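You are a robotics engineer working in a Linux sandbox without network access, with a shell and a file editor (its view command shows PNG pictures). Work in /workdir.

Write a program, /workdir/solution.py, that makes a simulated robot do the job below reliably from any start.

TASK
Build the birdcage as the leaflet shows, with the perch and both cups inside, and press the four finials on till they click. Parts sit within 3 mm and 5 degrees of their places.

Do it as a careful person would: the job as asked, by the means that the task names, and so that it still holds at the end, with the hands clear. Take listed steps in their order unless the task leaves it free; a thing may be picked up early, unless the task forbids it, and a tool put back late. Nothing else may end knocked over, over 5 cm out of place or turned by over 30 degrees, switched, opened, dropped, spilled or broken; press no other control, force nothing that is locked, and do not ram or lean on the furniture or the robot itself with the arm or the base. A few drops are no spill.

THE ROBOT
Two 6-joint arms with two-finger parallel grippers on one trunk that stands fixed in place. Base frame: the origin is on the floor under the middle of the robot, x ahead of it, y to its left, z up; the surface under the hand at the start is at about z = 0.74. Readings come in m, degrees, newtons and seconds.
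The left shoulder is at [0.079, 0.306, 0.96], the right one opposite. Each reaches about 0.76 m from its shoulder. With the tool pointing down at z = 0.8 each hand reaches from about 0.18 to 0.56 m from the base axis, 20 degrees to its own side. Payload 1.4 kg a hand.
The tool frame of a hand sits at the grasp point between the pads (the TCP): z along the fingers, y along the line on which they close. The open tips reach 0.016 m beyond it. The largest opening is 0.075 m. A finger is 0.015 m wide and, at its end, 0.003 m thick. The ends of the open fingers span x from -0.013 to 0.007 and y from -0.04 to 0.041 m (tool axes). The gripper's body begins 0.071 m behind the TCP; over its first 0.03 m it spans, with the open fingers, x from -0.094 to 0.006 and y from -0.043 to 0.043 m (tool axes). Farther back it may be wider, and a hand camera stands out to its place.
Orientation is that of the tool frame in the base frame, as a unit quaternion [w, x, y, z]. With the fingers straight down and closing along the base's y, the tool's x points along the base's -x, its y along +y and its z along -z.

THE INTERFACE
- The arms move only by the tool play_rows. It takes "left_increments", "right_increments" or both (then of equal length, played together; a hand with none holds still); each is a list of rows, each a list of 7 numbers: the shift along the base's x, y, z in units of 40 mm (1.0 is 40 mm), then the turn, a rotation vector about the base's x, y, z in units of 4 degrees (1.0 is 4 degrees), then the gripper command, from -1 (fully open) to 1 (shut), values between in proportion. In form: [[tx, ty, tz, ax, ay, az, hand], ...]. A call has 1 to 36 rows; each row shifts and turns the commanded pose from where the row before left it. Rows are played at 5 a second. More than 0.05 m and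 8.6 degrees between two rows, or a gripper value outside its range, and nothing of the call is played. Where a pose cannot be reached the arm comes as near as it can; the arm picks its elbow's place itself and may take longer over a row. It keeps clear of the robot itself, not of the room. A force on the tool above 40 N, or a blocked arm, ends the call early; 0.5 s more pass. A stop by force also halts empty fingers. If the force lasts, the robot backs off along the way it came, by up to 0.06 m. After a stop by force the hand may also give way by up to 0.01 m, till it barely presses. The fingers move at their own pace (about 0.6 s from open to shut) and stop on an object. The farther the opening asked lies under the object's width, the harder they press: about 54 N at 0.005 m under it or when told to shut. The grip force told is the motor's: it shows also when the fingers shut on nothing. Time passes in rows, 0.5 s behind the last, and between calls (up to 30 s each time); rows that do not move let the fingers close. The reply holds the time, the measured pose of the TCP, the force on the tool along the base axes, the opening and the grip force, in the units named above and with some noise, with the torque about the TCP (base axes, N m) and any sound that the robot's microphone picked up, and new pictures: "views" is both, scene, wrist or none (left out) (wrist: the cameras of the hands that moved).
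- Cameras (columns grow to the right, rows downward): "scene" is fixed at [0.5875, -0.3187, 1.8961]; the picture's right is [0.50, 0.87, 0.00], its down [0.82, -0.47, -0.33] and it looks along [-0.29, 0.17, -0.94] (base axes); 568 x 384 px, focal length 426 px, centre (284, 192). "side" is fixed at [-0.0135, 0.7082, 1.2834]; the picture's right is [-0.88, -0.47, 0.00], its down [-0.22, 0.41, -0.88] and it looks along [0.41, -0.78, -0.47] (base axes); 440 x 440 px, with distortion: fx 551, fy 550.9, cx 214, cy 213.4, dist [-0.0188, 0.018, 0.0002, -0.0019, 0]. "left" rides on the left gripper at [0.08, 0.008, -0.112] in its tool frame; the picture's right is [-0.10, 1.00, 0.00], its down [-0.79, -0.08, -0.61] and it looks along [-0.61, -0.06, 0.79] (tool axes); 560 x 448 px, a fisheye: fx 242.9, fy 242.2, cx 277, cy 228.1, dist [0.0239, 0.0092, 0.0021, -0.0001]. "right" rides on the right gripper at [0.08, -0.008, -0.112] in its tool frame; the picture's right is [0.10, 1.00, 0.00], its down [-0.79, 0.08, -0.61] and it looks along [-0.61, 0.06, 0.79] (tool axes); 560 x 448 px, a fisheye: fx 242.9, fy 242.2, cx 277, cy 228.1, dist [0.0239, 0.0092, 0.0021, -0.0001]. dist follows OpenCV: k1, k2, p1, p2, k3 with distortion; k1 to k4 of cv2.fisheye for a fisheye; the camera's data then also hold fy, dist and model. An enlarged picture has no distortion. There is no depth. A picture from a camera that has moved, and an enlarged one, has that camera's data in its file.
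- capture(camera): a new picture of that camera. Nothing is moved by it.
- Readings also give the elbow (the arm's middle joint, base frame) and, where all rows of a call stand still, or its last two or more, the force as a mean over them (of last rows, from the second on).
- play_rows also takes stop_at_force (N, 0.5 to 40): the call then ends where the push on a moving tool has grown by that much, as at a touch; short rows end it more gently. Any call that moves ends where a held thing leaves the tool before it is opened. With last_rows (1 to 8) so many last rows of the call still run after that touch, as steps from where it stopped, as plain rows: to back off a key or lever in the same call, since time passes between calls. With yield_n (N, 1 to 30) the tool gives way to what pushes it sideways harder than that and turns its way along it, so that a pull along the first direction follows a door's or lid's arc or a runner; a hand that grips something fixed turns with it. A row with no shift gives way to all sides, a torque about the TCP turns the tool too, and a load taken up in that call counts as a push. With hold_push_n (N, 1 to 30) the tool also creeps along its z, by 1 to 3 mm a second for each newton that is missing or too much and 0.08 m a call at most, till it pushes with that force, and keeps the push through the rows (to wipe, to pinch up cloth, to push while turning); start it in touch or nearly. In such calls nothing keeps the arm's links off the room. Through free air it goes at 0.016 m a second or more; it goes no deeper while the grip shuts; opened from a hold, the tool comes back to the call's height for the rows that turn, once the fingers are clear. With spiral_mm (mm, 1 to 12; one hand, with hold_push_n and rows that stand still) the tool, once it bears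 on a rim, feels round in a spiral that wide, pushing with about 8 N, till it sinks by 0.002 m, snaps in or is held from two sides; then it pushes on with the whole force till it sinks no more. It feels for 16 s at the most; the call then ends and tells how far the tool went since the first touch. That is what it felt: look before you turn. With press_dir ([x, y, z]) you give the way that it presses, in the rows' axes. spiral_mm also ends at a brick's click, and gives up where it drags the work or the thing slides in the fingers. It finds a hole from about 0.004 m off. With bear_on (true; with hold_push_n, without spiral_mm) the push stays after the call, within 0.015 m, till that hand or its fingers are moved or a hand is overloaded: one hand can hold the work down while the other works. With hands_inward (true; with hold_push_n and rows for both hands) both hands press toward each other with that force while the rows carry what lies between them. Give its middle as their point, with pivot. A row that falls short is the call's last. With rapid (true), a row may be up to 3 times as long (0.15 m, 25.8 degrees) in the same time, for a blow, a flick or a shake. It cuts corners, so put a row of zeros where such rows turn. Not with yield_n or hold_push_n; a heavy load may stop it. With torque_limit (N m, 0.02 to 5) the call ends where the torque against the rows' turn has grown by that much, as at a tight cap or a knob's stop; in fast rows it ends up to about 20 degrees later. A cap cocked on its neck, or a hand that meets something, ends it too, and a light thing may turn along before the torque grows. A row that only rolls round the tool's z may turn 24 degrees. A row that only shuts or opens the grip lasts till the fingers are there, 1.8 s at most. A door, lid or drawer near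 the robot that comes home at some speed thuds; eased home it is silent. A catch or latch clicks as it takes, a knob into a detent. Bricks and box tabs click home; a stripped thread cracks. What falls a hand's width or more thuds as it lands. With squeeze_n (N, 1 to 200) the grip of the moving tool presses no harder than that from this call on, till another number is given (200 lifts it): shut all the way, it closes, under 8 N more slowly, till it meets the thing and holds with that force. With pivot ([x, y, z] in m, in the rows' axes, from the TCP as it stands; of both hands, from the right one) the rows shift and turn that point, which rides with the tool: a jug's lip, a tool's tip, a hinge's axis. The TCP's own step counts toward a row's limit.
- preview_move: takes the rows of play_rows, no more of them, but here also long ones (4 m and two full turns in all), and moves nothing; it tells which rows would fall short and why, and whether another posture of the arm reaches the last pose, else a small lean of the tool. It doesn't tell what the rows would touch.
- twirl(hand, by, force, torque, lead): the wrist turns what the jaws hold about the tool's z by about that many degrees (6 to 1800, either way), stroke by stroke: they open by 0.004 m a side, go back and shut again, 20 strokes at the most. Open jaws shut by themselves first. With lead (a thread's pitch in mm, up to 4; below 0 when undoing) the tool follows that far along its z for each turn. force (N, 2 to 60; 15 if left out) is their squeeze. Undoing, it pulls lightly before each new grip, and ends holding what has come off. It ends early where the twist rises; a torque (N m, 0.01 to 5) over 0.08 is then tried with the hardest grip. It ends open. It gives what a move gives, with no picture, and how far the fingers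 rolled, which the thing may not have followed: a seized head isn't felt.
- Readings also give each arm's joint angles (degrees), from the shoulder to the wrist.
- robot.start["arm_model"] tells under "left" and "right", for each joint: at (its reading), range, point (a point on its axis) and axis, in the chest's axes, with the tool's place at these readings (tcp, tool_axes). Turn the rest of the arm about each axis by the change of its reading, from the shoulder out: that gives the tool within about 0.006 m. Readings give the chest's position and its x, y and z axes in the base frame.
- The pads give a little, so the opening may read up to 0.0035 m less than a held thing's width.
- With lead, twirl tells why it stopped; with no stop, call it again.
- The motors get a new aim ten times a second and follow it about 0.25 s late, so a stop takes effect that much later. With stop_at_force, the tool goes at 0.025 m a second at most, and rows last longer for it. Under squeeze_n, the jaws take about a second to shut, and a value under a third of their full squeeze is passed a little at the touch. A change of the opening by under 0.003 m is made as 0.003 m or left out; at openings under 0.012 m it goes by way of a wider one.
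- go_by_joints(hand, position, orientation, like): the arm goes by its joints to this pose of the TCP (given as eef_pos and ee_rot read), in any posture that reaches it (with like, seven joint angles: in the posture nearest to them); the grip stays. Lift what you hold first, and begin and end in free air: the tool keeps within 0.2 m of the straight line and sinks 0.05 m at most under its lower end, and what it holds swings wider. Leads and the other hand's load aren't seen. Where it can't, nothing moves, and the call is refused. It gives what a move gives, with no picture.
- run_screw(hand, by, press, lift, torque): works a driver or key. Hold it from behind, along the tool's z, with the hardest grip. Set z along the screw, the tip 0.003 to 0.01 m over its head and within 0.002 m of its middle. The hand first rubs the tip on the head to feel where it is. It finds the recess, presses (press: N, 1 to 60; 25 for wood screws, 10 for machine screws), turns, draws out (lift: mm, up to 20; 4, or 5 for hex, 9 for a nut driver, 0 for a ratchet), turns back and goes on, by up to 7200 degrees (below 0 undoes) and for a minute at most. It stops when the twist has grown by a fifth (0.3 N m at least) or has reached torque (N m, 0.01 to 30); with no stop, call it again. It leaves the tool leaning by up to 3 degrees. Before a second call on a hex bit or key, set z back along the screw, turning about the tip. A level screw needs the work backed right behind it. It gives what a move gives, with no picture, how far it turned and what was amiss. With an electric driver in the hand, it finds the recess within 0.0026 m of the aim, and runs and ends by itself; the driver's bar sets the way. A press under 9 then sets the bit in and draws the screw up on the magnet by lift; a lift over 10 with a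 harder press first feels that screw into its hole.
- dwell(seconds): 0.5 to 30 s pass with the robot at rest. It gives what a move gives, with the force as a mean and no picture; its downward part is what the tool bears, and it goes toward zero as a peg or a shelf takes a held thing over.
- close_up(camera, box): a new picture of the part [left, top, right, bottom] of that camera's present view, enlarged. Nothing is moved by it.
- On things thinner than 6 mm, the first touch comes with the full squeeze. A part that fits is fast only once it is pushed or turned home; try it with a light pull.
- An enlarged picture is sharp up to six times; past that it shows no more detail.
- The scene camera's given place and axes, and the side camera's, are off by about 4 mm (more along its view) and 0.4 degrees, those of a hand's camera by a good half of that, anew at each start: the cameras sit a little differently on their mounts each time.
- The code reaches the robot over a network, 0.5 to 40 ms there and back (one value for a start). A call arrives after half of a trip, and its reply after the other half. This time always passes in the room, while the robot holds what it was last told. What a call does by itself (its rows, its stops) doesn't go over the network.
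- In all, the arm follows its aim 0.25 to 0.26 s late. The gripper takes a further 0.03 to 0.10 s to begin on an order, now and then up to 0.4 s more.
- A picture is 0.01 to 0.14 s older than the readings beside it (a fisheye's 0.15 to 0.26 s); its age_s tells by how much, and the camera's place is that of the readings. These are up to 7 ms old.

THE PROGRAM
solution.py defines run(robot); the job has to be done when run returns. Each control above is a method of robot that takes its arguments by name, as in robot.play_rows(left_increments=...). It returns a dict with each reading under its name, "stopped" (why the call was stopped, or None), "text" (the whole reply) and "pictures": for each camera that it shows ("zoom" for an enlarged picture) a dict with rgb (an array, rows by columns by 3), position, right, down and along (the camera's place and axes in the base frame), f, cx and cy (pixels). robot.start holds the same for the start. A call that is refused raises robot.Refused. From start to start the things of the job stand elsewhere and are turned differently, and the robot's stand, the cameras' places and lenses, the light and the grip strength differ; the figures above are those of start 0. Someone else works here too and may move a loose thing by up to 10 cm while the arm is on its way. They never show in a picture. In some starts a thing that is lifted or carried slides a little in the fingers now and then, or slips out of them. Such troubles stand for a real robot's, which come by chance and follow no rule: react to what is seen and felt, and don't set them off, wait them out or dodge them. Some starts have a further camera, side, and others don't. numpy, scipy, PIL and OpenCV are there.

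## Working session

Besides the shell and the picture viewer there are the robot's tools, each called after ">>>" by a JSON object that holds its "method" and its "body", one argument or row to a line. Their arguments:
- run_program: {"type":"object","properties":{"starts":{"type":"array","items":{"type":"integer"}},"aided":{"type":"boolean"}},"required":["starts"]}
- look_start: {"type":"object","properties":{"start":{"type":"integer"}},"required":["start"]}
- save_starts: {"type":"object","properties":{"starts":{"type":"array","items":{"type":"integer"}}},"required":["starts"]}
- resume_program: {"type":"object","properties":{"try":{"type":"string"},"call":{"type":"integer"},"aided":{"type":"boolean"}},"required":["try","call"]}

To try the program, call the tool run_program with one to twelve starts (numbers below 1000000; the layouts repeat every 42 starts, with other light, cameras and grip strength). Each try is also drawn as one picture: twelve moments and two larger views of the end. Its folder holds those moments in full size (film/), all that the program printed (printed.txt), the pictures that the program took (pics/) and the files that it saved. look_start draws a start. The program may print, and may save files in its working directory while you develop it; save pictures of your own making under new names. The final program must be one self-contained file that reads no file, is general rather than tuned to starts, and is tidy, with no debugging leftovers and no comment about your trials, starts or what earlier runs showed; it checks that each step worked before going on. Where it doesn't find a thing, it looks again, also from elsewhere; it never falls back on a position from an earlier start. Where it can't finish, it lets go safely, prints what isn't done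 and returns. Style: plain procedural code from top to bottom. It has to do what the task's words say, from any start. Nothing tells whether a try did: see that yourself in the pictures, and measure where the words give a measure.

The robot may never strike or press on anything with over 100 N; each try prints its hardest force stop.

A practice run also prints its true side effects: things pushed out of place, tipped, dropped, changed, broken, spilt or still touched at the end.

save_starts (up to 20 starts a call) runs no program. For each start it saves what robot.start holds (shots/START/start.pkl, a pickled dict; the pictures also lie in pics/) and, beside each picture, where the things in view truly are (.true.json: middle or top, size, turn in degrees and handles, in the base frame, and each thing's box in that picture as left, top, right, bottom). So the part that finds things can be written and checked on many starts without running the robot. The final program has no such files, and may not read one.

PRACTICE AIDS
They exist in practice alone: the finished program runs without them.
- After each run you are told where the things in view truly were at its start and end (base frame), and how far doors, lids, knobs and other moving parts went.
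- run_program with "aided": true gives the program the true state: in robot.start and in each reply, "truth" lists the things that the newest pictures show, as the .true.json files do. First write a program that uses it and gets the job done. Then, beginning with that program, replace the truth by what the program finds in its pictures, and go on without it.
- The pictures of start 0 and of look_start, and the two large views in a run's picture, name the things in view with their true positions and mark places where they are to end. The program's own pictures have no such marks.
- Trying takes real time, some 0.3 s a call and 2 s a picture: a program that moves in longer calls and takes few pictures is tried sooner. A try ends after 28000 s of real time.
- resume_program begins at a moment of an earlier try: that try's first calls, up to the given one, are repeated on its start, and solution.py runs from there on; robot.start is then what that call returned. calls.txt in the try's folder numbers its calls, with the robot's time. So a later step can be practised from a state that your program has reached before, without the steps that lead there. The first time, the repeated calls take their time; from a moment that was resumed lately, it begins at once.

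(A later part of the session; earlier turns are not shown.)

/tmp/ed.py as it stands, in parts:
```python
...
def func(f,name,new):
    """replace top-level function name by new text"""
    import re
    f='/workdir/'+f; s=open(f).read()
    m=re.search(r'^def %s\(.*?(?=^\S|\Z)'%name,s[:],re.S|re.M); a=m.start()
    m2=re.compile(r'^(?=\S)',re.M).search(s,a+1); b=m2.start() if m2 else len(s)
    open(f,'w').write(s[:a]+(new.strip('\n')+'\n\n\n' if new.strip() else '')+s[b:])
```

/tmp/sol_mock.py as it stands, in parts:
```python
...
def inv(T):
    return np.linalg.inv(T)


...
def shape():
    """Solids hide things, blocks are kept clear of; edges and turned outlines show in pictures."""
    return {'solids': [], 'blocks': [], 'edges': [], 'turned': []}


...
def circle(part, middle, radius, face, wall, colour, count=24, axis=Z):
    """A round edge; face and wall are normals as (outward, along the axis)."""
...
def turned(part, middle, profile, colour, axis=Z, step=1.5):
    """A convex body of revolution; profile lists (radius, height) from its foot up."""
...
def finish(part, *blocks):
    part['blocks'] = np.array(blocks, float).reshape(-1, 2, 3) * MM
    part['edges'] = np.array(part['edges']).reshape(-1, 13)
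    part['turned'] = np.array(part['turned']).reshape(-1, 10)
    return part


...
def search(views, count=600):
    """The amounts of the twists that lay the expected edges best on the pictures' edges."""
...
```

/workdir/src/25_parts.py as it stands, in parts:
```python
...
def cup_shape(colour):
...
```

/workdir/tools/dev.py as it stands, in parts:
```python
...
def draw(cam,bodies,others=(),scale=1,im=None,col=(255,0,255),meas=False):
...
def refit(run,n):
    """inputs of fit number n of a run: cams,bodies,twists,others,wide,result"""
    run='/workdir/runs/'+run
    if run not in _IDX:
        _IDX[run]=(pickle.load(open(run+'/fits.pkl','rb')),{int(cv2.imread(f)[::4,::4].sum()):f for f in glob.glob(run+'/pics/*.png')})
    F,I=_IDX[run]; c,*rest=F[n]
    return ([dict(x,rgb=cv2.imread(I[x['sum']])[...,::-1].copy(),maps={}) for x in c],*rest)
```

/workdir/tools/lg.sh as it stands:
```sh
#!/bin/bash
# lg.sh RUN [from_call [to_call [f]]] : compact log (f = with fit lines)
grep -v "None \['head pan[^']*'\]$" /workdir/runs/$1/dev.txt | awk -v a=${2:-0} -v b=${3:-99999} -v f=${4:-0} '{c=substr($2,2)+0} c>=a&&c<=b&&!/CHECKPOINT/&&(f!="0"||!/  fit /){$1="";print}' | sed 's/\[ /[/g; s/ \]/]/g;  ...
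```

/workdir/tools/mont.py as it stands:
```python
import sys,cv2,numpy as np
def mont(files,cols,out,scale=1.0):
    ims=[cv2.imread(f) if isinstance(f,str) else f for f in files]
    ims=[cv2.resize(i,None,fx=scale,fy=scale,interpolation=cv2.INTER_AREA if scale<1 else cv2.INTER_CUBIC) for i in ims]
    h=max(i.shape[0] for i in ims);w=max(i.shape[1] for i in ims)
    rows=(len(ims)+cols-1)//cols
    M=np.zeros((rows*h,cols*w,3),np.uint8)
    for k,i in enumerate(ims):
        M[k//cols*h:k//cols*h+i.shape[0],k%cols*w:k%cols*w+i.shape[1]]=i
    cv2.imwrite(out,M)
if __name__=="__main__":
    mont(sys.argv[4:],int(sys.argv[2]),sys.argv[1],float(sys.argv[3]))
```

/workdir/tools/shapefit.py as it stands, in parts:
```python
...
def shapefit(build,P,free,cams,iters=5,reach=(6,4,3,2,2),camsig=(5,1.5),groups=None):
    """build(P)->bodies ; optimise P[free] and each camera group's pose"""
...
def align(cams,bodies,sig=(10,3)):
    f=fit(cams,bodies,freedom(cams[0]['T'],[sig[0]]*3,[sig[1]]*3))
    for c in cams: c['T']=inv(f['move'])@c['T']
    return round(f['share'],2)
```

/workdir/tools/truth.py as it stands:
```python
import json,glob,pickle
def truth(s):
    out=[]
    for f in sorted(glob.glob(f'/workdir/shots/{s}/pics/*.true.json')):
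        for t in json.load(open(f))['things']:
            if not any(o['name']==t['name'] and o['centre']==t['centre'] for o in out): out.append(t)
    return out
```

```bash
cd /workdir; W=170 tools/lg.sh 017_start3 130 345 1 | head -150
```

```text
#132 fit 135 locate<see ['finial'] x2 share .45 n 156 [-.7 -.2 .4] [0 0 -.2]
#132 fit 136 locate<see ['finial'] x2 share .61 n 156 [1.8 -2.7 -1] [-.2 -0 .5]
#138 held .0168 [-.9 -1.1 -2.3]
#140 fit 137 see_load<see_load ['finial'] x1 share .90 n 41 [.7 1.6 .2] [0 -0 0]
#142 LETGO finial 3 [-.6 .5 3] [-.4 .2 -.1] [-.9 .5 4.2]
#147 fit 138 examine<see_rest ['finial'] x1 share .15 n 55 [-10.3 11.3 .3] [0 -0 11.7]
#147 fit 139 examine<see_rest ['finial'] x1 share .17 n 86 [-1.3 7 -7.1] [-0 -0 -5.5]
#147 fit 140 examine<see_rest ['finial'] x1 share .14 n 85 [-.4 3.6 -16.8] [0 0 -2.7]
#147 fit 141 examine<see_rest ['finial'] x1 share .16 n 85 [-1.2 -2.3 -16] [0 0 2.1]
#147 fit 142 examine<see_rest ['finial'] x1 share .23 n 63 [-12.7 1.7 1.3] [0 -0 -29.5]
#147 fit 143 examine<see_rest ['finial'] x1 share .15 n 85 [5.5 3.6 -15.4] [-0 -0 1.9]
#147 fit 144 examine<see_rest ['finial'] x1 share .52 n 70 [-.3 2.5 -11.8] [0 0 -.1]
#147 REST finial 3 ('[-.9 .4 -1.6] [-8.7 5 -.1]', 'stands')
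#147 TAKE finial 4 right 2.75 [-11 49 102 -18 -21 21]>[-2 72 53 53 -29 -90] to [560 -440 742]/-90
#150 fit 145 examine<see_rest ['finial'] x1 share .66 n 92 [-.5 4 2.7] [-0 -0 -1.4]
#150 fit 146 examine<see_rest ['finial'] x1 share .15 n 91 [21.5 -19.5 -4.1] [-0 0 -39.7]
#150 fit 147 examine<see_rest ['finial'] x1 share .33 n 106 [15.8 -9.7 -4.5] [0 -0 32.1]
#150 fit 148 examine<see_rest ['finial'] x1 share .59 n 94 [2 2.3 2.7] [-0 0 -1.3]
#150 fit 149 examine<see_rest ['finial'] x1 share .21 n 108 [14.5 -4.7 -4] [0 -0 -33.7]
#150 fit 150 examine<see_rest ['finial'] x1 share .29 n 91 [30.4 -11.3 -8.2] [-0 -0 37.5]
#150 fit 151 examine<see_rest ['finial'] x1 share .16 n 94 [12.9 -9.5 -6.6] [0 0 .5]
#150 REST finial 4 ('[3.9 .8 0] [0 -0 -1.4]', 'lies')
#152 fit 152 locate<see ['finial'] x2 share .78 n 184 [-4.7 2.4 1.3] [.1 -0 .2]
#155 fit 153 locate<see ['finial'] x2 share .57 n 156 [1.2 1 -1.2] [0 .1 .7]
#158 held .017 [-.2 .3 -1.4]
#160 fit 154 see_load<see_load ['finial'] x1 share .87 n 40 [.1 1.6 -.2] [-.2 0 0]
#164 LETGO finial 4 [.1 -1.1 -.9] [-.6 -0 -.3] [-2.4 1.3 3.7]
#168 fit 155 examine<see_rest ['finial'] x1 share .22 n 85 [1.4 8.7 -10.5] [-0 -0 -4.4]
#168 fit 156 examine<see_rest ['finial'] x1 share .18 n 82 [.7 3.5 -21.6] [-0 -0 6.4]
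#168 fit 157 examine<see_rest ['finial'] x1 share .16 n 85 [-1.4 3.3 -22.8] [-0 -0 -.4]
#168 fit 158 examine<see_rest ['finial'] x1 share .22 n 85 [1 -1.9 -18.6] [-0 0 1.4]
#168 fit 159 examine<see_rest ['finial'] x1 share .21 n 76 [5.9 .8 -13.2] [0 0 1.2]
#168 fit 160 examine<see_rest ['finial'] x1 share .21 n 77 [6.5 2.1 -19.9] [0 0 -8.4]
#168 fit 161 examine<see_rest ['finial'] x1 share .35 n 71 [-.5 3.1 -13.6] [0 0 -.4]
#168 REST finial 4 ('[0 .6 -1.6] [-10 0 -.4]', 'stands')
#168 TAKE seed cup right 3.94 [36 19 138 19 11 -67]>[2 14 145 17 -8 79] to [280 -280 740]/180
#171 fit 162 locate<see ['seed cup'] x2 share .23 n 290 [4.9 -2.9 -.5] [-.2 .1 -.1]
#171 fit 163 locate<see ['seed cup'] x2 share .26 n 292 [10.9 8.5 -.7] [-.4 -.2 -2.1]
#171 fit 164 locate<see ['seed cup'] x2 share .28 n 292 [11.4 1.7 -.3] [-.2 .1 -2]
#171 TROUBLE the seed cup is not where it was
#174 fit 165 examine<forget_moved ['roof'] x1 share .97 n 390 [.6 1.2 3.6] [0 0 -.4]
#175 fit 166 examine<forget_moved ['water cup'] x1 share .95 n 138 [-.6 .6 -7.7] [0 0 0]
#176 fit 167 examine<forget_moved ['finial'] x1 share .79 n 77 [-1.1 -2.5 -2.9] [0 0 .4]
#177 fit 168 examine<forget_moved ['finial'] x1 share .87 n 80 [-1 2.5 -4.9] [0 0 -1.6]
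#178 fit 169 examine<forget_moved ['finial'] x1 share .81 n 77 [2.3 -.6 -4.3] [0 0 .6]
#179 fit 170 examine<forget_moved ['finial'] x1 share .72 n 76 [-.6 -.1 -0] [0 0 -0]
#180 fit 171 examine<spot ['seed cup'] x1 share .31 n 147 [-.8 -.6 -.2] [0 0 -.1]
#181 fit 172 examine<spot ['seed cup'] x1 share .32 n 115 [-3.2 -1.3 -.1] [0 0 0]
#182 fit 173 examine<spot ['seed cup'] x1 share .28 n 146 [.7 1.5 -.7] [0 0 -0]
#183 fit 174 examine<spot ['seed cup'] x1 share .25 n 146 [2.4 3.9 .4] [0 0 -.1]
#186 fit 175 examine<spot ['seed cup'] x1 share .84 n 123 [.6 -0 -2.5] [0 0 -.2]
#186 TAKE seed cup right 3.95 [36 19 139 18 5 -52]>[26 12 149 15 6 -62] to [240 -240 740]/0
#189 fit 176 locate<see ['seed cup'] x2 share .75 n 290 [-2.2 -4.3 -.9] [.1 .2 .2]
#192 fit 177 locate<see ['seed cup'] x2 share .57 n 292 [.6 -.1 .4] [0 -0 0]
#195 held .035 [.3 .4 -2.1]
#197 fit 178 see_load<see_load ['seed cup'] x1 share .61 n 93 [-0 1.5 .2] [.4 -.1 -0]
#197 fit 179 see_load<see_load ['seed cup'] x1 share .68 n 93 [-0 2.9 1.1] [1.2 -.2 0]
#197 fit 180 see_load<see_load ['seed cup'] x1 share .68 n 93 [-0 3.4 8.6] [1.3 -.2 0]
#197 fit 181 see_load<see_load ['seed cup'] x1 share .54 n 94 [-.1 4.6 16.3] [.7 -.2 .1]
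#200 LETGO seed cup [-1.1 -.1 .2] [.1 .3 .1] [-2.1 -.8 7.2]
#205 fit 182 examine<see_rest ['seed cup'] x1 share .63 n 146 [0 -1.5 1.9] [0 0 -0]
#205 REST seed cup ('[-.1 -.4 0] [0 0 -0]', 'stands')
#208 fit 183 examine<forget_moved ['roof'] x1 share .97 n 390 [.6 1.2 3.5] [0 0 -.4]
#209 fit 184 examine<forget_moved ['seed cup'] x1 share .83 n 146 [1.1 .1 -3.3] [0 0 -0]
#210 fit 185 examine<forget_moved ['water cup'] x1 share .94 n 138 [-.6 .6 -7.7] [0 0 0]
#211 fit 186 examine<forget_moved ['finial'] x1 share .75 n 77 [-1.1 -2.6 -3.3] [0 0 .5]
#212 fit 187 examine<forget_moved ['finial'] x1 share .85 n 79 [-.9 2.6 -4.6] [0 0 -1.6]
#213 fit 188 examine<forget_moved ['finial'] x1 share .84 n 77 [2.3 -.6 -4.4] [0 0 .6]
#214 fit 189 examine<forget_moved ['finial'] x1 share .70 n 76 [-.6 -.2 -.4] [0 0 -0]
#214 TAKE floor right 4.00 [21 41 98 36 11 -63]>[35 28 121 24 10 -53] to [320 -100 740]/0
#216 fit 190 locate<see ['floor'] x1 share .84 n 443 [-.7 1.8 -1.2] [-.1 .3 .4]
#218 fit 191 locate<see ['floor'] x1 share .82 n 418 [.6 -.6 1.3] [.1 0 -.1]
#224 held .0627 [.9 -.1 -6]
#226 fit 192 see_load<see_load ['floor'] x1 share .83 n 395 [-.1 -1.7 -.4] [0 .2 0]
#227 LETGO floor [-.9 -1.8 1.7] [-.2 .1 .3] [1.3 -.2 3.3]
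#230 fit 193 locate<see ['floor'] x1 share .83 n 434 [-.6 -2 2.1] [-0 .2 .2]
#230 TAKE seed cup right 3.98 [24 12 148 16 6 -49]>[44 21 129 27 6 -60] to [270 -130 756]/30
#233 fit 194 locate<see ['seed cup'] x2 share .84 n 290 [.6 -1.9 -1.4] [-.2 0 -0]
#236 fit 195 locate<see ['seed cup'] x2 share .69 n 290 [-1.1 0 -.2] [-.3 .1 -0]
#240 held .0342 [0 -.6 -1]
#242 fit 196 locate<see_cage ['floor'] x1 share .86 n 489 [.5 .6 .3] [.3 .1 .2]
#242 fit 197 see_load<see_load ['seed cup'] x1 share .40 n 93 [-.4 1.1 .7] [-.1 0 0]
#242 fit 198 see_load<see_load ['seed cup'] x1 share .50 n 92 [-.8 3.1 1.2] [1 .1 0]
#242 fit 199 see_load<see_load ['seed cup'] x1 share .49 n 93 [-.9 4.4 7.6] [1.2 -.2 -0]
#242 fit 200 see_load<see_load ['seed cup'] x1 share .32 n 99 [-2.2 9.2 8.5] [-1.3 -.7 -0]
#245 fit 201 locate<see_cage ['floor'] x2 share .82 n 506 [.5 -2.1 1.1] [.1 -.1 -.3]
#245 fit 202 see_load<see_load ['seed cup'] x2 share .50 n 144 [-.7 2.5 .9] [2 .5 0]
#245 fit 203 see_load<see_load ['seed cup'] x2 share .57 n 144 [-.3 1.3 5.3] [2.8 .8 0]
#245 fit 204 see_load<see_load ['seed cup'] x2 share .46 n 146 [-1.2 3.9 8.3] [1.3 .3 0]
#245 fit 205 see_load<see_load ['seed cup'] x2 share .28 n 184 [-.6 1.2 -5] [3.2 1.5 0]
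#245 miss [-.53 3.23 0] [-.5 3.2 6.7] [2 .4 .5] F [.1 .2 .6]
#249 IN [-.1 1.3 -7.2] [.2 -.1 .2] F [-.3 .5 1]
#251 LETGO seed cup [-0 .8 -0] [.2 -0 0] [-1.1 1.4 10.3]
#255 fit 206 locate<see_cage ['floor'] x1 share .77 n 604 [.5 -.4 .8] [0 -0 .1]
#255 fit 207 check_seat<g ['seed cup'] x1 share .66 n 118 [.1 .3 -1.4] [-.2 .2 -0]
#255 SITS seed cup
#255 TAKE water cup right 3.54 [22 64 60 22 -11 20]>[18 33 113 32 36 -85] to [371 -131 756]/105
#258 fit 208 locate<see ['water cup'] x2 share .39 n 294 [1.1 3.3 -2.3] [.1 -.2 -.1]
#258 fit 209 locate<see ['water cup'] x2 share .39 n 294 [1.5 3.3 -2.5] [.1 -.3 -0]
#258 fit 210 locate<see ['water cup'] x2 share .39 n 294 [1.6 3.3 -2.6] [.1 -.4 -.1]
#258 TROUBLE the water cup is not where it was
#261 fit 211 examine<forget_moved ['roof'] x1 share .97 n 390 [.6 1.2 3.5] [0 0 -.3]
#262 fit 212 examine<forget_moved ['finial'] x1 share .72 n 77 [-1 -2.5 -2.7] [0 0 .4]
#263 fit 213 examine<forget_moved ['finial'] x1 share .86 n 79 [-.9 2.6 -4.7] [0 0 -1.6]
#264 fit 214 examine<forget_moved ['finial'] x1 share .84 n 77 [2.3 -.6 -4.4] [0 0 .6]
#265 fit 215 examine<forget_moved ['finial'] x1 share .74 n 76 [-.7 -.3 -.7] [0 0 -0]
#266 fit 216 examine<spot ['water cup'] x1 share .93 n 138 [-.7 -1.1 -7.1] [0 0 .3]
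#266 TAKE water cup right 3.54 [22 64 60 22 -11 20]>[22 23 133 -6 22 -31] to [371 -131 756]/60
#269 fit 217 locate<see ['water cup'] x2 share .41 n 294 [6.3 2.7 -2.3] [-.4 -0 .2]
#269 fit 218 locate<see ['water cup'] x2 share .44 n 294 [6.2 2.5 -2.3] [-.6 .2 -.6]
#269 fit 219 locate<see ['water cup'] x2 share .45 n 294 [6.2 2.6 -2.3] [-.6 .1 -0]
#272 fit 220 locate<see ['water cup'] x2 share .36 n 294 [0 .1 0] [.1 .2 0]
#272 fit 221 locate<see ['water cup'] x2 share .36 n 294 [1.7 -0 -1.7] [.1 .1 0]
#272 fit 222 locate<see ['water cup'] x2 share .31 n 294 [-0 -.5 -.7] [-0 -.2 .1]
#272 TROUBLE the water cup is not where it was
#275 fit 223 examine<forget_moved ['roof'] x1 share .97 n 390 [.6 1.2 3.6] [0 0 -.3]
#276 fit 224 examine<forget_moved ['finial'] x1 share .75 n 77 [-.9 -2.4 -2.3] [0 0 .3]
#277 fit 225 examine<forget_moved ['finial'] x1 share .84 n 79 [-.9 2.6 -4.5] [0 0 -1.5]
#278 fit 226 examine<forget_moved ['finial'] x1 share .84 n 77 [2.3 -.6 -4.3] [0 0 .6]
#279 fit 227 examine<forget_moved ['finial'] x1 share .77 n 76 [-.7 -.4 -1.2] [0 0 -0]
#280 fit 228 examine<spot ['water cup'] x1 share .95 n 137 [-.2 -0 -7.1] [0 0 0]
#280 TAKE water cup right 3.54 [20 63 62 19 -2 6]>[19 28 121 16 34 -66] to [371 -131 756]/75
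#283 fit 229 locate<see ['water cup'] x2 share .44 n 294 [3.8 3.5 -1.7] [.1 -.1 .2]
#283 fit 230 locate<see ['water cup'] x2 share .46 n 294 [3.4 3.5 -1.5] [-.1 .5 -1.3]
#283 fit 231 locate<see ['water cup'] x2 share .45 n 294 [3.8 3.6 -1.7] [-.4 -.3 .1]
#286 fit 232 locate<see ['water cup'] x2 share .34 n 294 [-.1 .3 1] [-0 0 0]
#286 fit 233 locate<see ['water cup'] x2 share .37 n 294 [-.4 .3 1.2] [.1 -0 0]
#286 fit 234 locate<see ['water cup'] x2 share .37 n 294 [-.4 .2 1.2] [.1 -0 -0]
#286 TROUBLE the water cup is not where it was
#289 fit 235 examine<forget_moved ['roof'] x1 share .97 n 390 [.6 1.2 3.6] [0 0 -.4]
#290 fit 236 examine<forget_moved ['finial'] x1 share .75 n 77 [-1.1 -2.5 -3.2] [0 0 .4]
#291 fit 237 examine<forget_moved ['finial'] x1 share .87 n 79 [-1 2.6 -4.8] [0 0 -1.6]
#292 fit 238 examine<forget_moved ['finial'] x1 share .84 n 77 [2.3 -.6 -4.4] [0 0 .6]
#293 fit 239 examine<forget_moved ['finial'] x1 share .76 n 76 [-.6 -.2 -.5] [0 0 -0]
#294 fit 240 examine<spot ['water cup'] x1 share .95 n 137 [.9 1.1 -6.2] [0 0 -.3]
#294 TAKE water cup right 3.54 [21 65 58 23 -11 20]>[28 22 137 -14 2 -0] to [371 -131 756]/30
#297 fit 241 locate<see ['water cup'] x2 share .37 n 294 [3.8 3.4 -1.7] [.1 .1 .1]
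#297 fit 242 locate<see ['water cup'] x2 share .41 n 294 [3.9 3.6 -1.8] [.4 .2 -0]
#297 fit 243 locate<see ['water cup'] x2 share .38 n 294 [4 4.1 -1.9] [-.1 -.2 .2]
#300 fit 244 locate<see ['water cup'] x2 share .35 n 294 [2.1 -2.5 .2] [0 -.2 -0]
#300 fit 245 locate<see ['water cup'] x2 share .33 n 294 [3 -2.3 -.3] [-0 -.1 -.1]
#300 fit 246 locate<see ['water cup'] x2 share .33 n 294 [3.1 -2.3 -.3] [-0 -.1 -.1]
#300 TROUBLE the water cup is not where it was
#303 fit 247 examine<forget_moved ['roof'] x1 share .97 n 390 [.6 1.2 3.7] [0 0 -.3]
#304 fit 248 examine<forget_moved ['finial'] x1 share .74 n 77 [-1 -2.5 -2.9] [0 0 .4]
#305 fit 249 examine<forget_moved ['finial'] x1 share .86 n 79 [-.8 2.7 -4.3] [0 0 -1.5]
#306 fit 250 examine<forget_moved ['finial'] x1 share .86 n 77 [2.4 -.6 -4.1] [0 0 .6]
#307 fit 251 examine<forget_moved ['finial'] x1 share .74 n 76 [-.7 -.2 -.5] [0 0 -0]
#308 fit 252 examine<spot ['water cup'] x1 share .94 n 137 [-.9 1 -7.3] [0 0 -0]
#308 TAKE water cup right 3.54 [21 65 59 22 -10 19]>[33 23 133 -8 -17 30] to [371 -131 756]/0
```

```bash
cd /workdir; cat tools/dev.py; python3 - <<'E'
import cv2,numpy as np
a=[cv2.imread('runs/017_start3/f%04d.jpg'%n) for n in (208,232,197)]
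print([x.shape for x in a])
cv2.imwrite('/tmp/a.png',np.vstack(a[:2]))
E
```

```text
import glob,sys,pickle,time,json,os
sys.path.insert(0,'/workdir/tools')
for f in sorted(glob.glob('/workdir/src/*.py')): exec(compile(open(f).read(),f,'exec'))
from mont import mont
from truth import truth
np.set_printoptions(precision=4,suppress=True,linewidth=200)
def draw(cam,bodies,others=(),scale=1,im=None,col=(255,0,255),meas=False):
    if im is None: im=cv2.resize(cam['rgb'][...,::-1].copy(),None,fx=scale,fy=scale,interpolation=cv2.INTER_CUBIC)
    e=expected_edges(cam,list(bodies),list(others)+cam.get('screens',[]),np.eye(6))
    if not len(e['pixels']): return im
    o,c=measure(cam,e,2)
    for p,oo,cc in zip(e['pixels'],o,c):
        k=col if not meas else ((0,255,0) if abs(oo)<.9 and cc>.4 else (0,0,255))
        x,y=((p+.5)*scale-.5).round().astype(int); im[max(y,0):y+1+(scale>1),max(x,0):x+1+(scale>1)]=k
    return im
_IDX={}
def refit(run,n):
    """inputs of fit number n of a run: cams,bodies,twists,others,wide,result"""
    run='/workdir/runs/'+run
    if run not in _IDX:
        _IDX[run]=(pickle.load(open(run+'/fits.pkl','rb')),{int(cv2.imread(f)[::4,::4].sum()):f for f in glob.glob(run+'/pics/*.png')})
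    F,I=_IDX[run]; c,*rest=F[n]
    return ([dict(x,rgb=cv2.imread(I[x['sum']])[...,::-1].copy(),maps={}) for x in c],*rest)
[(560, 1120, 3), (560, 1120, 3), (448, 560, 3)]
```

View /tmp/a.png

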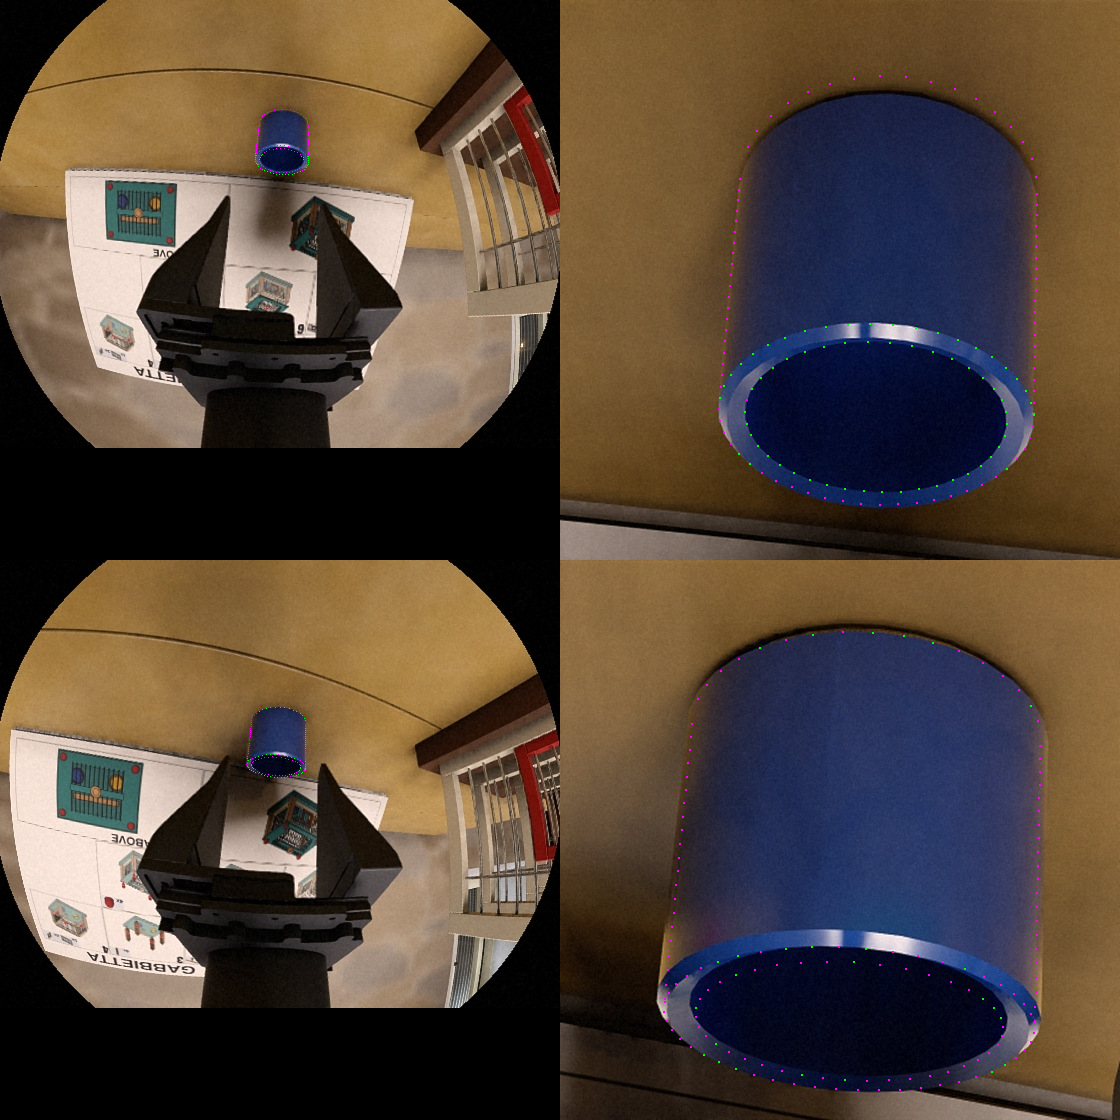

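```bash
cd /workdir; python3 - <<'E'
import json,glob
for t in json.load(open(glob.glob('shots/3/pics/*scene*.true.json')[0])) if isinstance(json.load(open(glob.glob('shots/3/pics/*scene*.true.json')[0])),list) else json.load(open(glob.glob('shots/3/pics/*scene*.true.json')[0])).items():
    print(str(t)[:260])
E
cat tools/shapefit.py | head -60
python3 - <<'E'
exec(open('/workdir/tools/dev.py').read())
ims=[]
for run,n in (('017_start3',232),('017_start3',195),('017_start3',177),('017_start3',203)):
    c=refit(run,n)[0][-1]; ims.append(c['rgb'][...,::-1])
cv2.imwrite('/tmp/a.png',np.vstack([np.hstack(ims[:2]),np.hstack(ims[2:])]))
E
```

```text
('time_s', 0.0)
('things', [{'name': 'cage floor', 'centre': [0.442, -0.138, 0.752], 'size': [0.212, 0.162, 0.024], 'yaw': -4.0, 'tilt': 0, 'foot_top_z': [0.74, 0.764], 'box': [276, 169, 332, 241]}, {'name': 'grooved post', 'centre': [0.487, 0.271, 0.829], 'size': [0.02, 0.02
exec(open('/workdir/tools/dev.py').read())
def loadpic(path):
    c=json.load(open(path+'.json')); c['rgb']=cv2.imread(path+'.png')[...,::-1].copy(); return camera(c)
def shapefit(build,P,free,cams,iters=5,reach=(6,4,3,2,2),camsig=(5,1.5),groups=None):
    """build(P)->bodies ; optimise P[free] and each camera group's pose"""
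    groups=groups or [[i] for i in range(len(cams))]
    for it in range(iters):
        bodies=build(P); rows=[];rhs=[];W=[]
        alts=[build({**P,k:P[k]+1e-3}) for k in free]
        n=len(free)+6*len(groups)
        for gi,g in enumerate(groups):
          tw=freedom(cams[g[0]]['T'],(1,1,1),(1,1,1))
          for ci in g:
            cam=cams[ci]; eye=cam['T'][:3,3]
            base=np.vstack([outline_points(eye,p,T) for p,T in bodies])
            e=expected_edges(cam,bodies,cam.get('screens',[]),tw)
            if len(e['pixels'])<5: continue
            o,c=measure(cam,e,reach[min(it,len(reach)-1)])
            J=np.zeros((len(o),n)); J[:,len(free)+6*gi:len(free)+6*gi+6]=np.einsum('ni,nim->nm',e['across'],e['moves'])
            from scipy.spatial import cKDTree
            for k,alt in enumerate(alts):
                A=np.vstack([outline_points(eye,p,T) for p,T in alt])
                d,idx=cKDTree(np.c_[A[:,:3]]).query(e['points'])
                J[:,k]=np.where(d<2e-5,((project(cam,A[idx,:3])-e['pixels'])*e['across']).sum(1)/1e-3,0)
            rows.append(J);rhs.append(o);W.append(c)
        J=np.vstack(rows);o=np.hstack(rhs);c=np.hstack(W);x=np.zeros(n);r=reach[min(it,len(reach)-1)]
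        pri=np.r_[[1/3.**2]*len(free),([1/camsig[0]**2]*3+[1/camsig[1]**2]*3)*len(groups)]
        for wd in (r,r/2,r/3,r/3,r/3):
            w=c/(1+((o-J@x)/wd)**2)**2; H=(J.T*w)@J+np.diag(pri); x=np.linalg.solve(H,J.T@(w*o))
        for k,name in enumerate(free): P[name]+=x[k]
        for gi,g in enumerate(groups):
            mv=inv(twist(x[len(free)+6*gi:len(free)+6*gi+6]@freedom(cams[g[0]]['T'],(1,1,1),(1,1,1))))
            for ci in g: cams[ci]['T']=mv@cams[ci]['T']
    sd=np.sqrt(np.diag(inv(H)))
    print(' '.join('%s=%.2f(%.2f)'%(k,P[k],s) for k,s in zip(free,sd)),'| share %.2f'%((c*(np.abs(o-J@x)<.9)).mean()))
def align(cams,bodies,sig=(10,3)):
    f=fit(cams,bodies,freedom(cams[0]['T'],[sig[0]]*3,[sig[1]]*3))
    for c in cams: c['T']=inv(f['move'])@c['T']
    return round(f['share'],2)
```

View /tmp/a.png

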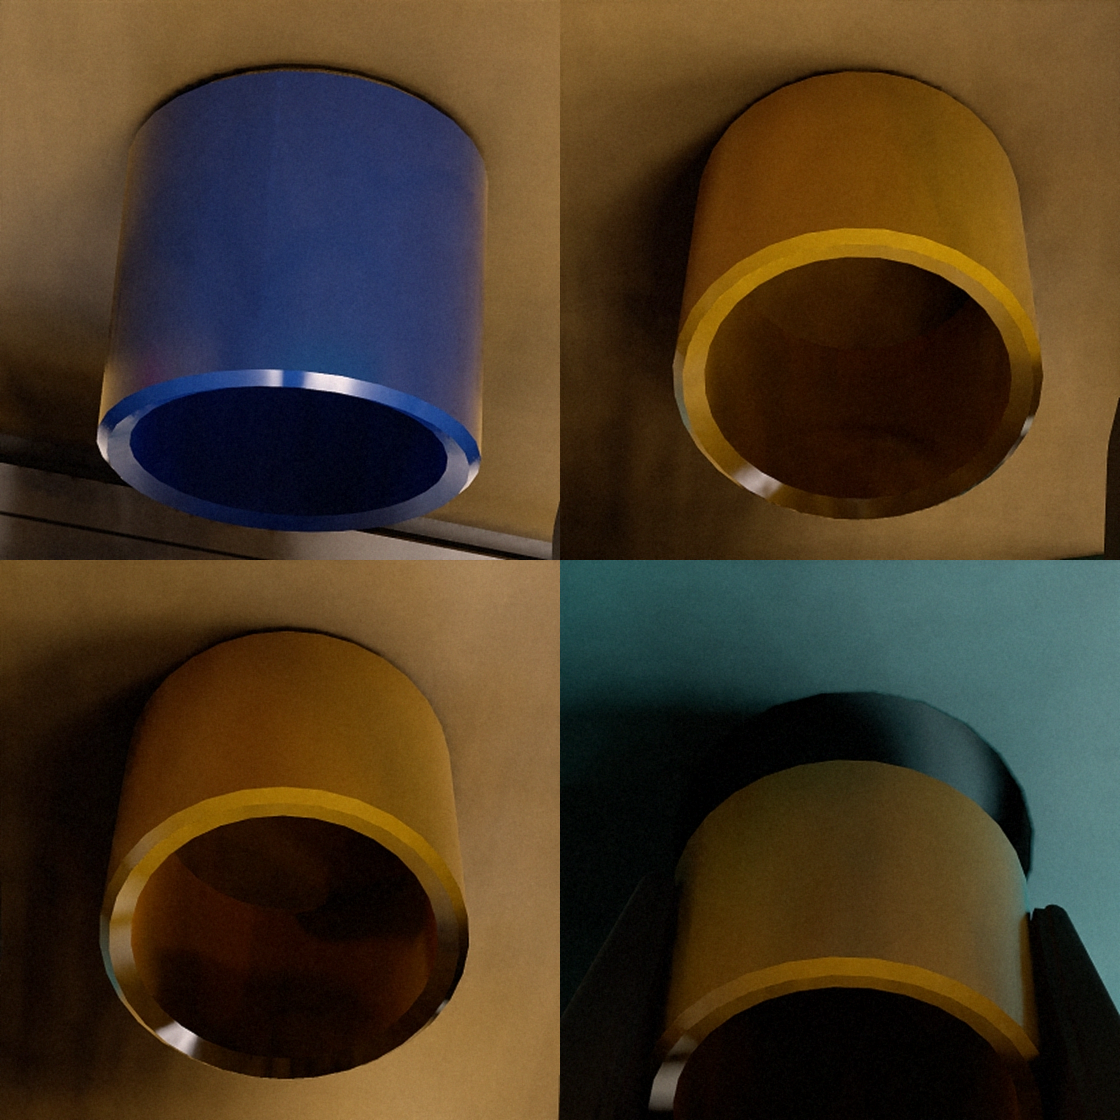

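```bash
cd /workdir; cat > exp/cupfit.py <<'E'
exec(open('/workdir/tools/shapefit.py').read())
import re
def cup(P,colour):
    part=shape()
    turned(part,(0,0,0),[(18,P['z0']),(18,P['z1'])],colour)
    circle(part,(0,0,P['z0']),18,(0.7,-0.7),(1,0),colour,40)
    circle(part,(0,0,P['z1']),18,(0.7,0.7),(1,0),colour,48)
    circle(part,(0,0,32),P['rt'],(0,1),(0.7,0.7),colour,48)
    circle(part,(0,0,32),P['ri'],(0,1),(-1,0),colour,40)
    return finish(part,((-16,-16,0),(16,16,32)))
for colour,nm in (('yellow','seed cup'),('blue','water cup')):
  cams=[]
  for run in ('017_start3','017_start4','017_start11','017_start20'):
    ns=[int(m) for m in re.findall(r"fit (\d+) locate<see \['%s'\] x2"%nm,open('/workdir/runs/%s/dev.txt'%run).read())]
    seen=set()
    for n in ns:
        c,b,tw,o,w,f=refit(run,n); z=c[-1]
        if z['sum'] in seen or len(seen)>3: continue
        seen.add(z['sum']); T=inv(f['move']@b[0][1]); z['T']=T@z['T']; z['screens']=[(p,T@S) for p,S in z['screens']]; cams.append(z)
  P=dict(z0=1.,z1=31.,rt=17.,ri=15.)
  print([align([c],[(cup(P,colour),np.eye(4))],(3,1)) for c in cams])
  for k in range(2): shapefit(lambda P:[(cup(P,colour),np.eye(4))],P,['z0','z1','rt','ri'],cams,camsig=(3,1.5))
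  mont([draw(c,[(cup(P,colour),np.eye(4))],meas=True) for c in cams[:4]],'/tmp/%s.png'%colour) if 0 else cv2.imwrite('/tmp/%s.png'%colour,np.hstack([draw(c,[(cup(P,colour),np.eye(4))],meas=True) for c in cams[1:6:4]]))
E
python3 exp/cupfit.py; python3 -c "
import cv2,numpy as np
cv2.imwrite('/tmp/a.png',np.vstack([cv2.imread('/tmp/yellow.png'),cv2.imread('/tmp/blue.png')]))"
```

```text
[np.float64(0.24), np.float64(0.66), np.float64(0.52), np.float64(0.76), np.float64(0.8), np.float64(0.75), np.float64(0.69), np.float64(0.62), np.float64(0.67), np.float64(0.66), np.float64(0.69), np.float64(0.67)]
z0=1.48(0.04) z1=30.98(0.02) rt=16.97(0.01) ri=14.86(0.01) | share 0.67
z0=1.48(0.04) z1=30.97(0.02) rt=16.97(0.01) ri=14.85(0.02) | share 0.66
[np.float64(0.51), np.float64(0.49), np.float64(0.29), np.float64(0.5), np.float64(0.49), np.float64(0.46), np.float64(0.29), np.float64(0.29), np.float64(0.47), np.float64(0.44), np.float64(0.48), np.float64(0.5), np.float64(0.43), np.float64(0.52)]
z0=1.43(0.04) z1=30.96(0.02) rt=16.97(0.01) ri=15.01(0.02) | share 0.48
z0=1.43(0.04) z1=30.96(0.02) rt=16.97(0.01) ri=15.00(0.02) | share 0.48
```

View /tmp/a.png

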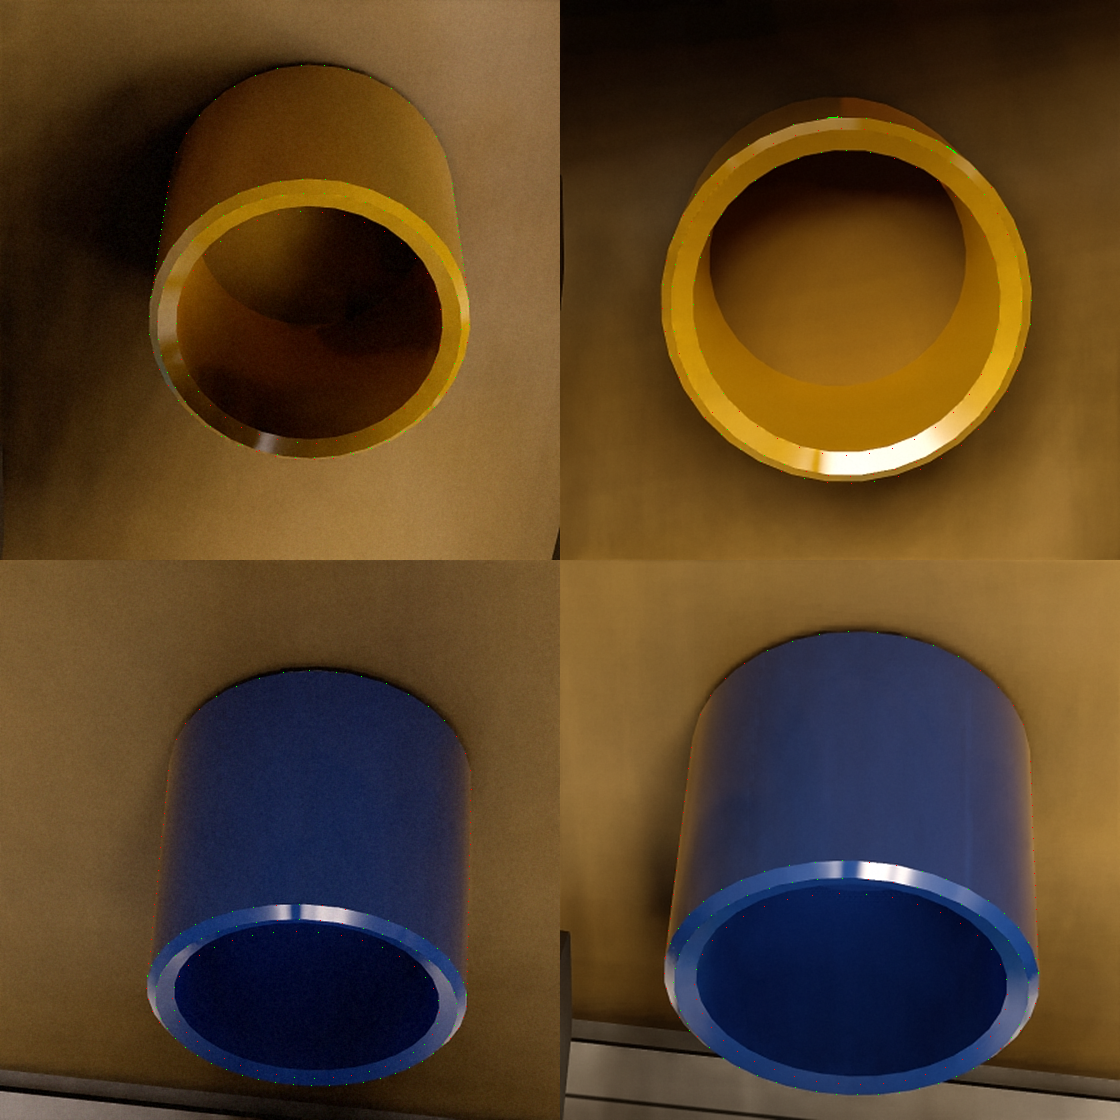

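```bash
cd /workdir; sed -i "s/circle(part,(0,0,32),P\['ri'\]/circle(part,(0,0,P['zi']),P['ri']/; s/P=dict(z0=1.,z1=31.,rt=17.,ri=15.)/P=dict(z0=1.4,z1=31.,rt=17.,ri=15.,zi=31.)/; s/\['z0','z1','rt','ri'\]/['z0','z1','rt','ri','zi']/; s/print(\[align(\[c\],\[(cup(P,colour),np.eye(4))\],(3,1)) for c in cams\])/print(*[align([c],[(cup(P,colour),np.eye(4))],(3,1.5)) for c in cams])/; s/meas=True) for c in cams\[1:6:4\]/scale=2,meas=True)[500:,:] for c in cams[5:6]/" exp/cupfit.py; python3 exp/cupfit.py; python3 -c "
import cv2,numpy as np
cv2.imwrite('/tmp/a.png',np.vstack([cv2.imread('/tmp/yellow.png'),cv2.imread('/tmp/blue.png')]))"
```

```text
0.25 0.85 0.7 0.88 0.87 0.77 0.95 0.82 0.86 0.84 0.91 0.89
z0=1.47(0.04) z1=30.98(0.02) rt=16.97(0.01) ri=14.92(0.01) zi=31.00(0.02) | share 0.80
z0=1.47(0.04) z1=30.98(0.02) rt=16.97(0.01) ri=14.92(0.01) zi=31.00(0.02) | share 0.80
0.7 0.7 0.3 0.7 0.7 0.71 0.32 0.31 0.44 0.42 0.67 0.73 0.71 0.66
z0=1.41(0.04) z1=30.96(0.02) rt=16.97(0.01) ri=14.91(0.01) zi=30.97(0.01) | share 0.60
z0=1.42(0.04) z1=30.96(0.02) rt=16.97(0.01) ri=14.91(0.01) zi=30.97(0.01) | share 0.60
```

View /tmp/a.png

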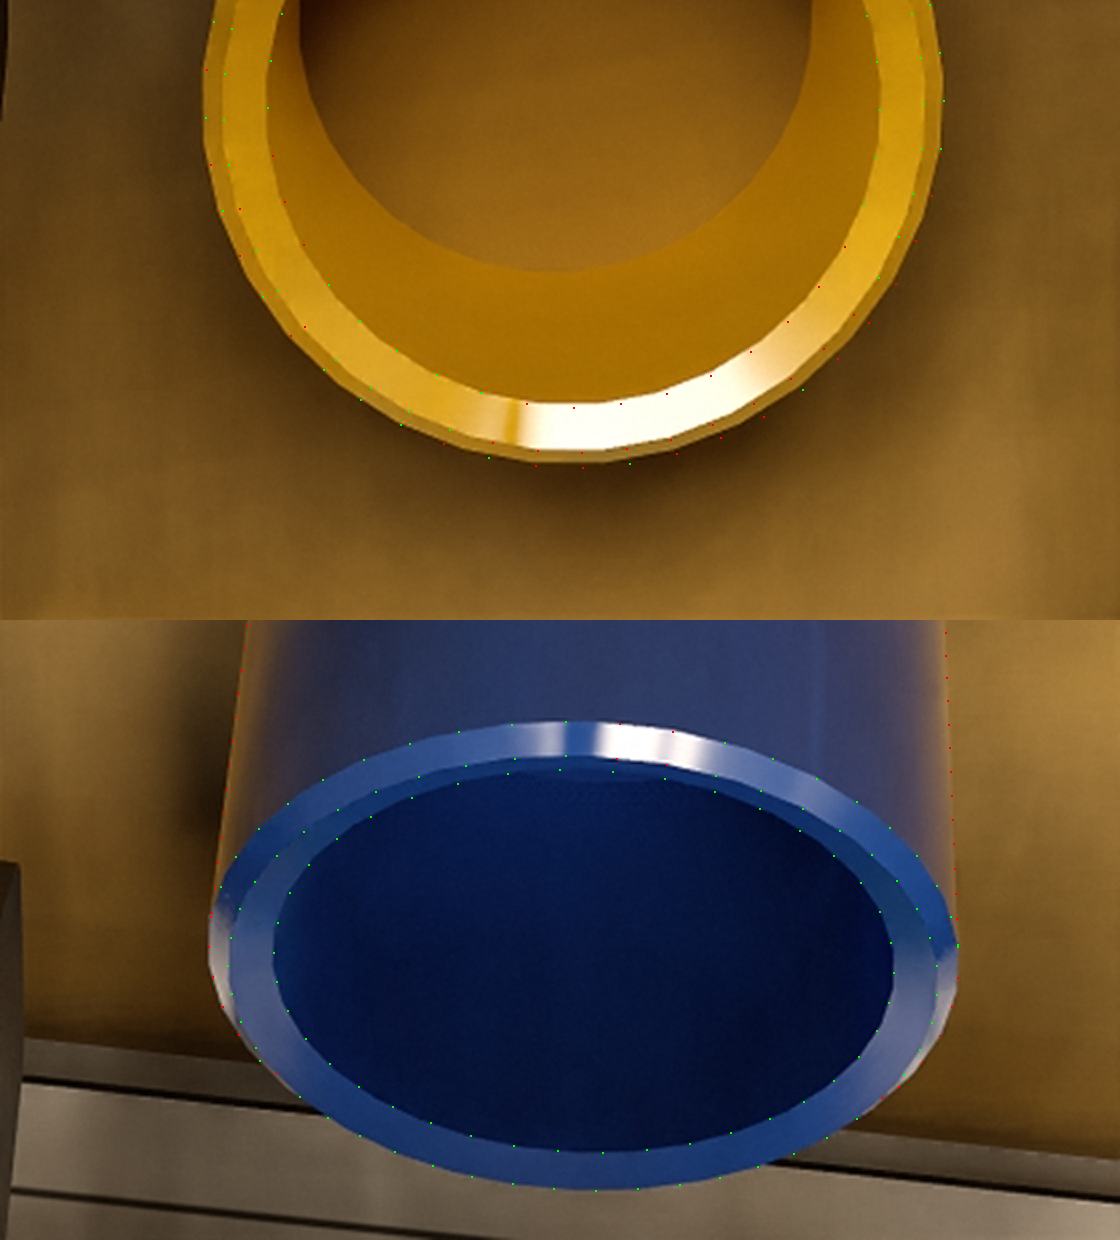

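```bash
cd /workdir; python3 - <<'E'
exec(open('/workdir/tools/ed.py').read())
func('src/25_parts.py','cup_shape','''def cup_shape(colour):
    part = shape()
    turned(part, (0, 0, 0), [(18, 1.5), (18, 31)], colour, step=3)
    circle(part, (0, 0, 1.5), 18, (0, -1), (1, 0), colour, 48)
    circle(part, (0, 0, 31), 18, (0.7, 0.7), (1, 0), colour, 48)
    circle(part, (0, 0, 32), 17, (-0.45, 0.89), (0.7, 0.7), colour, 40)
    circle(part, (0, 0, 31), 15, (-0.45, 0.89), (-1, 0), colour, 40)
    return finish(part, ((-16, -16, 0), (16, 16, 32)))
''')
E
cat tools/ed.py; cat > tools/shares.py <<'E'
import re,sys,collections,numpy as np
D=collections.defaultdict(list)
for run in sys.argv[1:]:
    last=None
    for l in open('/workdir/runs/%s/dev.txt'%run):
        m=re.search(r"#(\d+) +fit (\d+) (\S+) \[(.*?)\] x(\d) share (\S+) n (\d+)",l)
        if not m: continue
        key=(m[3],m[4],m[5])
        if (key,m[1])==last: continue
        last=(key,m[1]); D[key].append((float(m[6]),int(m[7])))
for k in sorted(D):
    a=np.array(D[k])
    if 'examine' not in k[0]: print('%-20s %-16s x%s N%3d  share p10 %.2f med %.2f p90 %.2f  n %d'%(*k,len(a),*np.percentile(a[:,0],[10,50,90]),np.median(a[:,1])))
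E
python3 tools/shares.py 017_start{3,4,11,20}
```

```text
import sys
def sub(f,a,b,n=1):
    f='/workdir/'+f; s=open(f).read()
    assert s.count(a)>=1,(f,a)
    assert n!=1 or s.count(a)==1,('multiple',f,a)
    open(f,'w').write(s.replace(a,b))
def func(f,name,new):
    """replace top-level function name by new text"""
    import re
    f='/workdir/'+f; s=open(f).read()
    m=re.search(r'^def %s\(.*?(?=^\S|\Z)'%name,s[:],re.S|re.M); a=m.start()
    m2=re.compile(r'^(?=\S)',re.M).search(s,a+1); b=m2.start() if m2 else len(s)
    open(f,'w').write(s[:a]+(new.strip('\n')+'\n\n\n' if new.strip() else '')+s[b:])
<genexpr><check_seat 'water cup'      x1 N  1  share p10 0.64 med 0.64 p90 0.64  n 122
check_seat<g         'door panel'     x1 N  3  share p10 0.58 med 0.62 p90 0.80  n 119
check_seat<g         'finial'         x1 N  8  share p10 0.60 med 0.77 p90 0.94  n 79
check_seat<g         'long panel'     x1 N  3  share p10 0.72 med 0.82 p90 0.82  n 127
check_seat<g         'perch'          x1 N  3  share p10 0.73 med 0.85 p90 0.90  n 109
check_seat<g         'post'           x1 N 12  share p10 0.73 med 0.80 p90 0.84  n 179
check_seat<g         'roof'           x1 N  2  share p10 0.85 med 0.87 p90 0.89  n 339
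check_seat<g         'seed cup'       x1 N  4  share p10 0.68 med 0.78 p90 0.82  n 119
check_seat<g         'short panel'    x1 N  6  share p10 0.20 med 0.59 p90 0.72  n 56
check_seat<g         'water cup'      x1 N  4  share p10 0.40 med 0.65 p90 0.79  n 118
find_mount<wake                       x1 N  4  share p10 0.92 med 0.93 p90 0.96  n 182
locate<calibrate     'floor'          x1 N 16  share p10 0.79 med 0.87 p90 0.97  n 534
locate<calibrate     'rack'           x1 N  8  share p10 0.66 med 0.76 p90 0.77  n 2273
locate<calibrate     'roof'           x1 N  4  share p10 0.92 med 0.93 p90 0.95  n 383
locate<see           'door panel'     x1 N  6  share p10 0.69 med 0.80 p90 0.86  n 278
locate<see           'finial'         x2 N 60  share p10 0.57 med 0.69 p90 0.76  n 186
locate<see           'floor'          x1 N 16  share p10 0.79 med 0.83 p90 0.97  n 411
locate<see           'long panel'     x1 N  6  share p10 0.74 med 0.80 p90 0.85  n 685
locate<see           'perch'          x1 N  6  share p10 0.69 med 0.76 p90 0.80  n 809
locate<see           'post'           x1 N 24  share p10 0.66 med 0.79 p90 0.85  n 515
locate<see           'roof'           x1 N 11  share p10 0.82 med 0.91 p90 0.93  n 283
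locate<see           'seed cup'       x2 N 13  share p10 0.52 med 0.69 p90 0.85  n 292
locate<see           'short panel'    x1 N 15  share p10 0.70 med 0.78 p90 0.86  n 194
locate<see           'water cup'      x2 N 23  share p10 0.35 med 0.41 p90 0.57  n 294
locate<see_cage      'floor'          x1 N181  share p10 0.31 med 0.61 p90 0.78  n 1175
locate<see_cage      'floor'          x2 N165  share p10 0.59 med 0.74 p90 0.83  n 511
locate<set_down      'rack'           x1 N  1  share p10 0.77 med 0.77 p90 0.77  n 829
miss<g               'post'           x2 N 43  share p10 0.54 med 0.69 p90 0.80  n 173
see_load<see_load    'door panel'     x1 N  3  share p10 0.63 med 0.72 p90 0.73  n 157
see_load<see_load    'door panel'     x2 N  6  share p10 0.57 med 0.70 p90 0.79  n 222
see_load<see_load    'finial'         x1 N 30  share p10 0.44 med 0.68 p90 0.89  n 50
see_load<see_load    'finial'         x2 N  8  share p10 0.47 med 0.63 p90 0.78  n 85
see_load<see_load    'floor'          x1 N  4  share p10 0.78 med 0.81 p90 0.94  n 384
see_load<see_load    'long panel'     x1 N  3  share p10 0.81 med 0.83 p90 0.86  n 145
see_load<see_load    'long panel'     x2 N  7  share p10 0.58 med 0.78 p90 0.86  n 209
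see_load<see_load    'perch'          x1 N  3  share p10 0.66 med 0.78 p90 0.83  n 74
see_load<see_load    'perch'          x2 N  3  share p10 0.61 med 0.73 p90 0.75  n 137
see_load<see_load    'post'           x1 N 12  share p10 0.55 med 0.67 p90 0.76  n 148
see_load<see_load    'post'           x2 N 21  share p10 0.58 med 0.64 p90 0.70  n 210
see_load<see_load    'roof'           x1 N 94  share p10 0.61 med 0.77 p90 0.85  n 296
see_load<see_load    'seed cup'       x1 N  6  share p10 0.42 med 0.54 p90 0.76  n 97
see_load<see_load    'seed cup'       x2 N  6  share p10 0.47 med 0.55 p90 0.59  n 137
see_load<see_load    'short panel'    x1 N 11  share p10 0.62 med 0.74 p90 0.84  n 121
see_load<see_load    'short panel'    x2 N 41  share p10 0.00 med 0.55 p90 0.80  n 159
see_load<see_load    'water cup'      x1 N  9  share p10 0.32 med 0.68 p90 0.76  n 81
see_load<see_load    'water cup'      x2 N 73  share p10 0.66 med 0.71 p90 0.77  n 164
```

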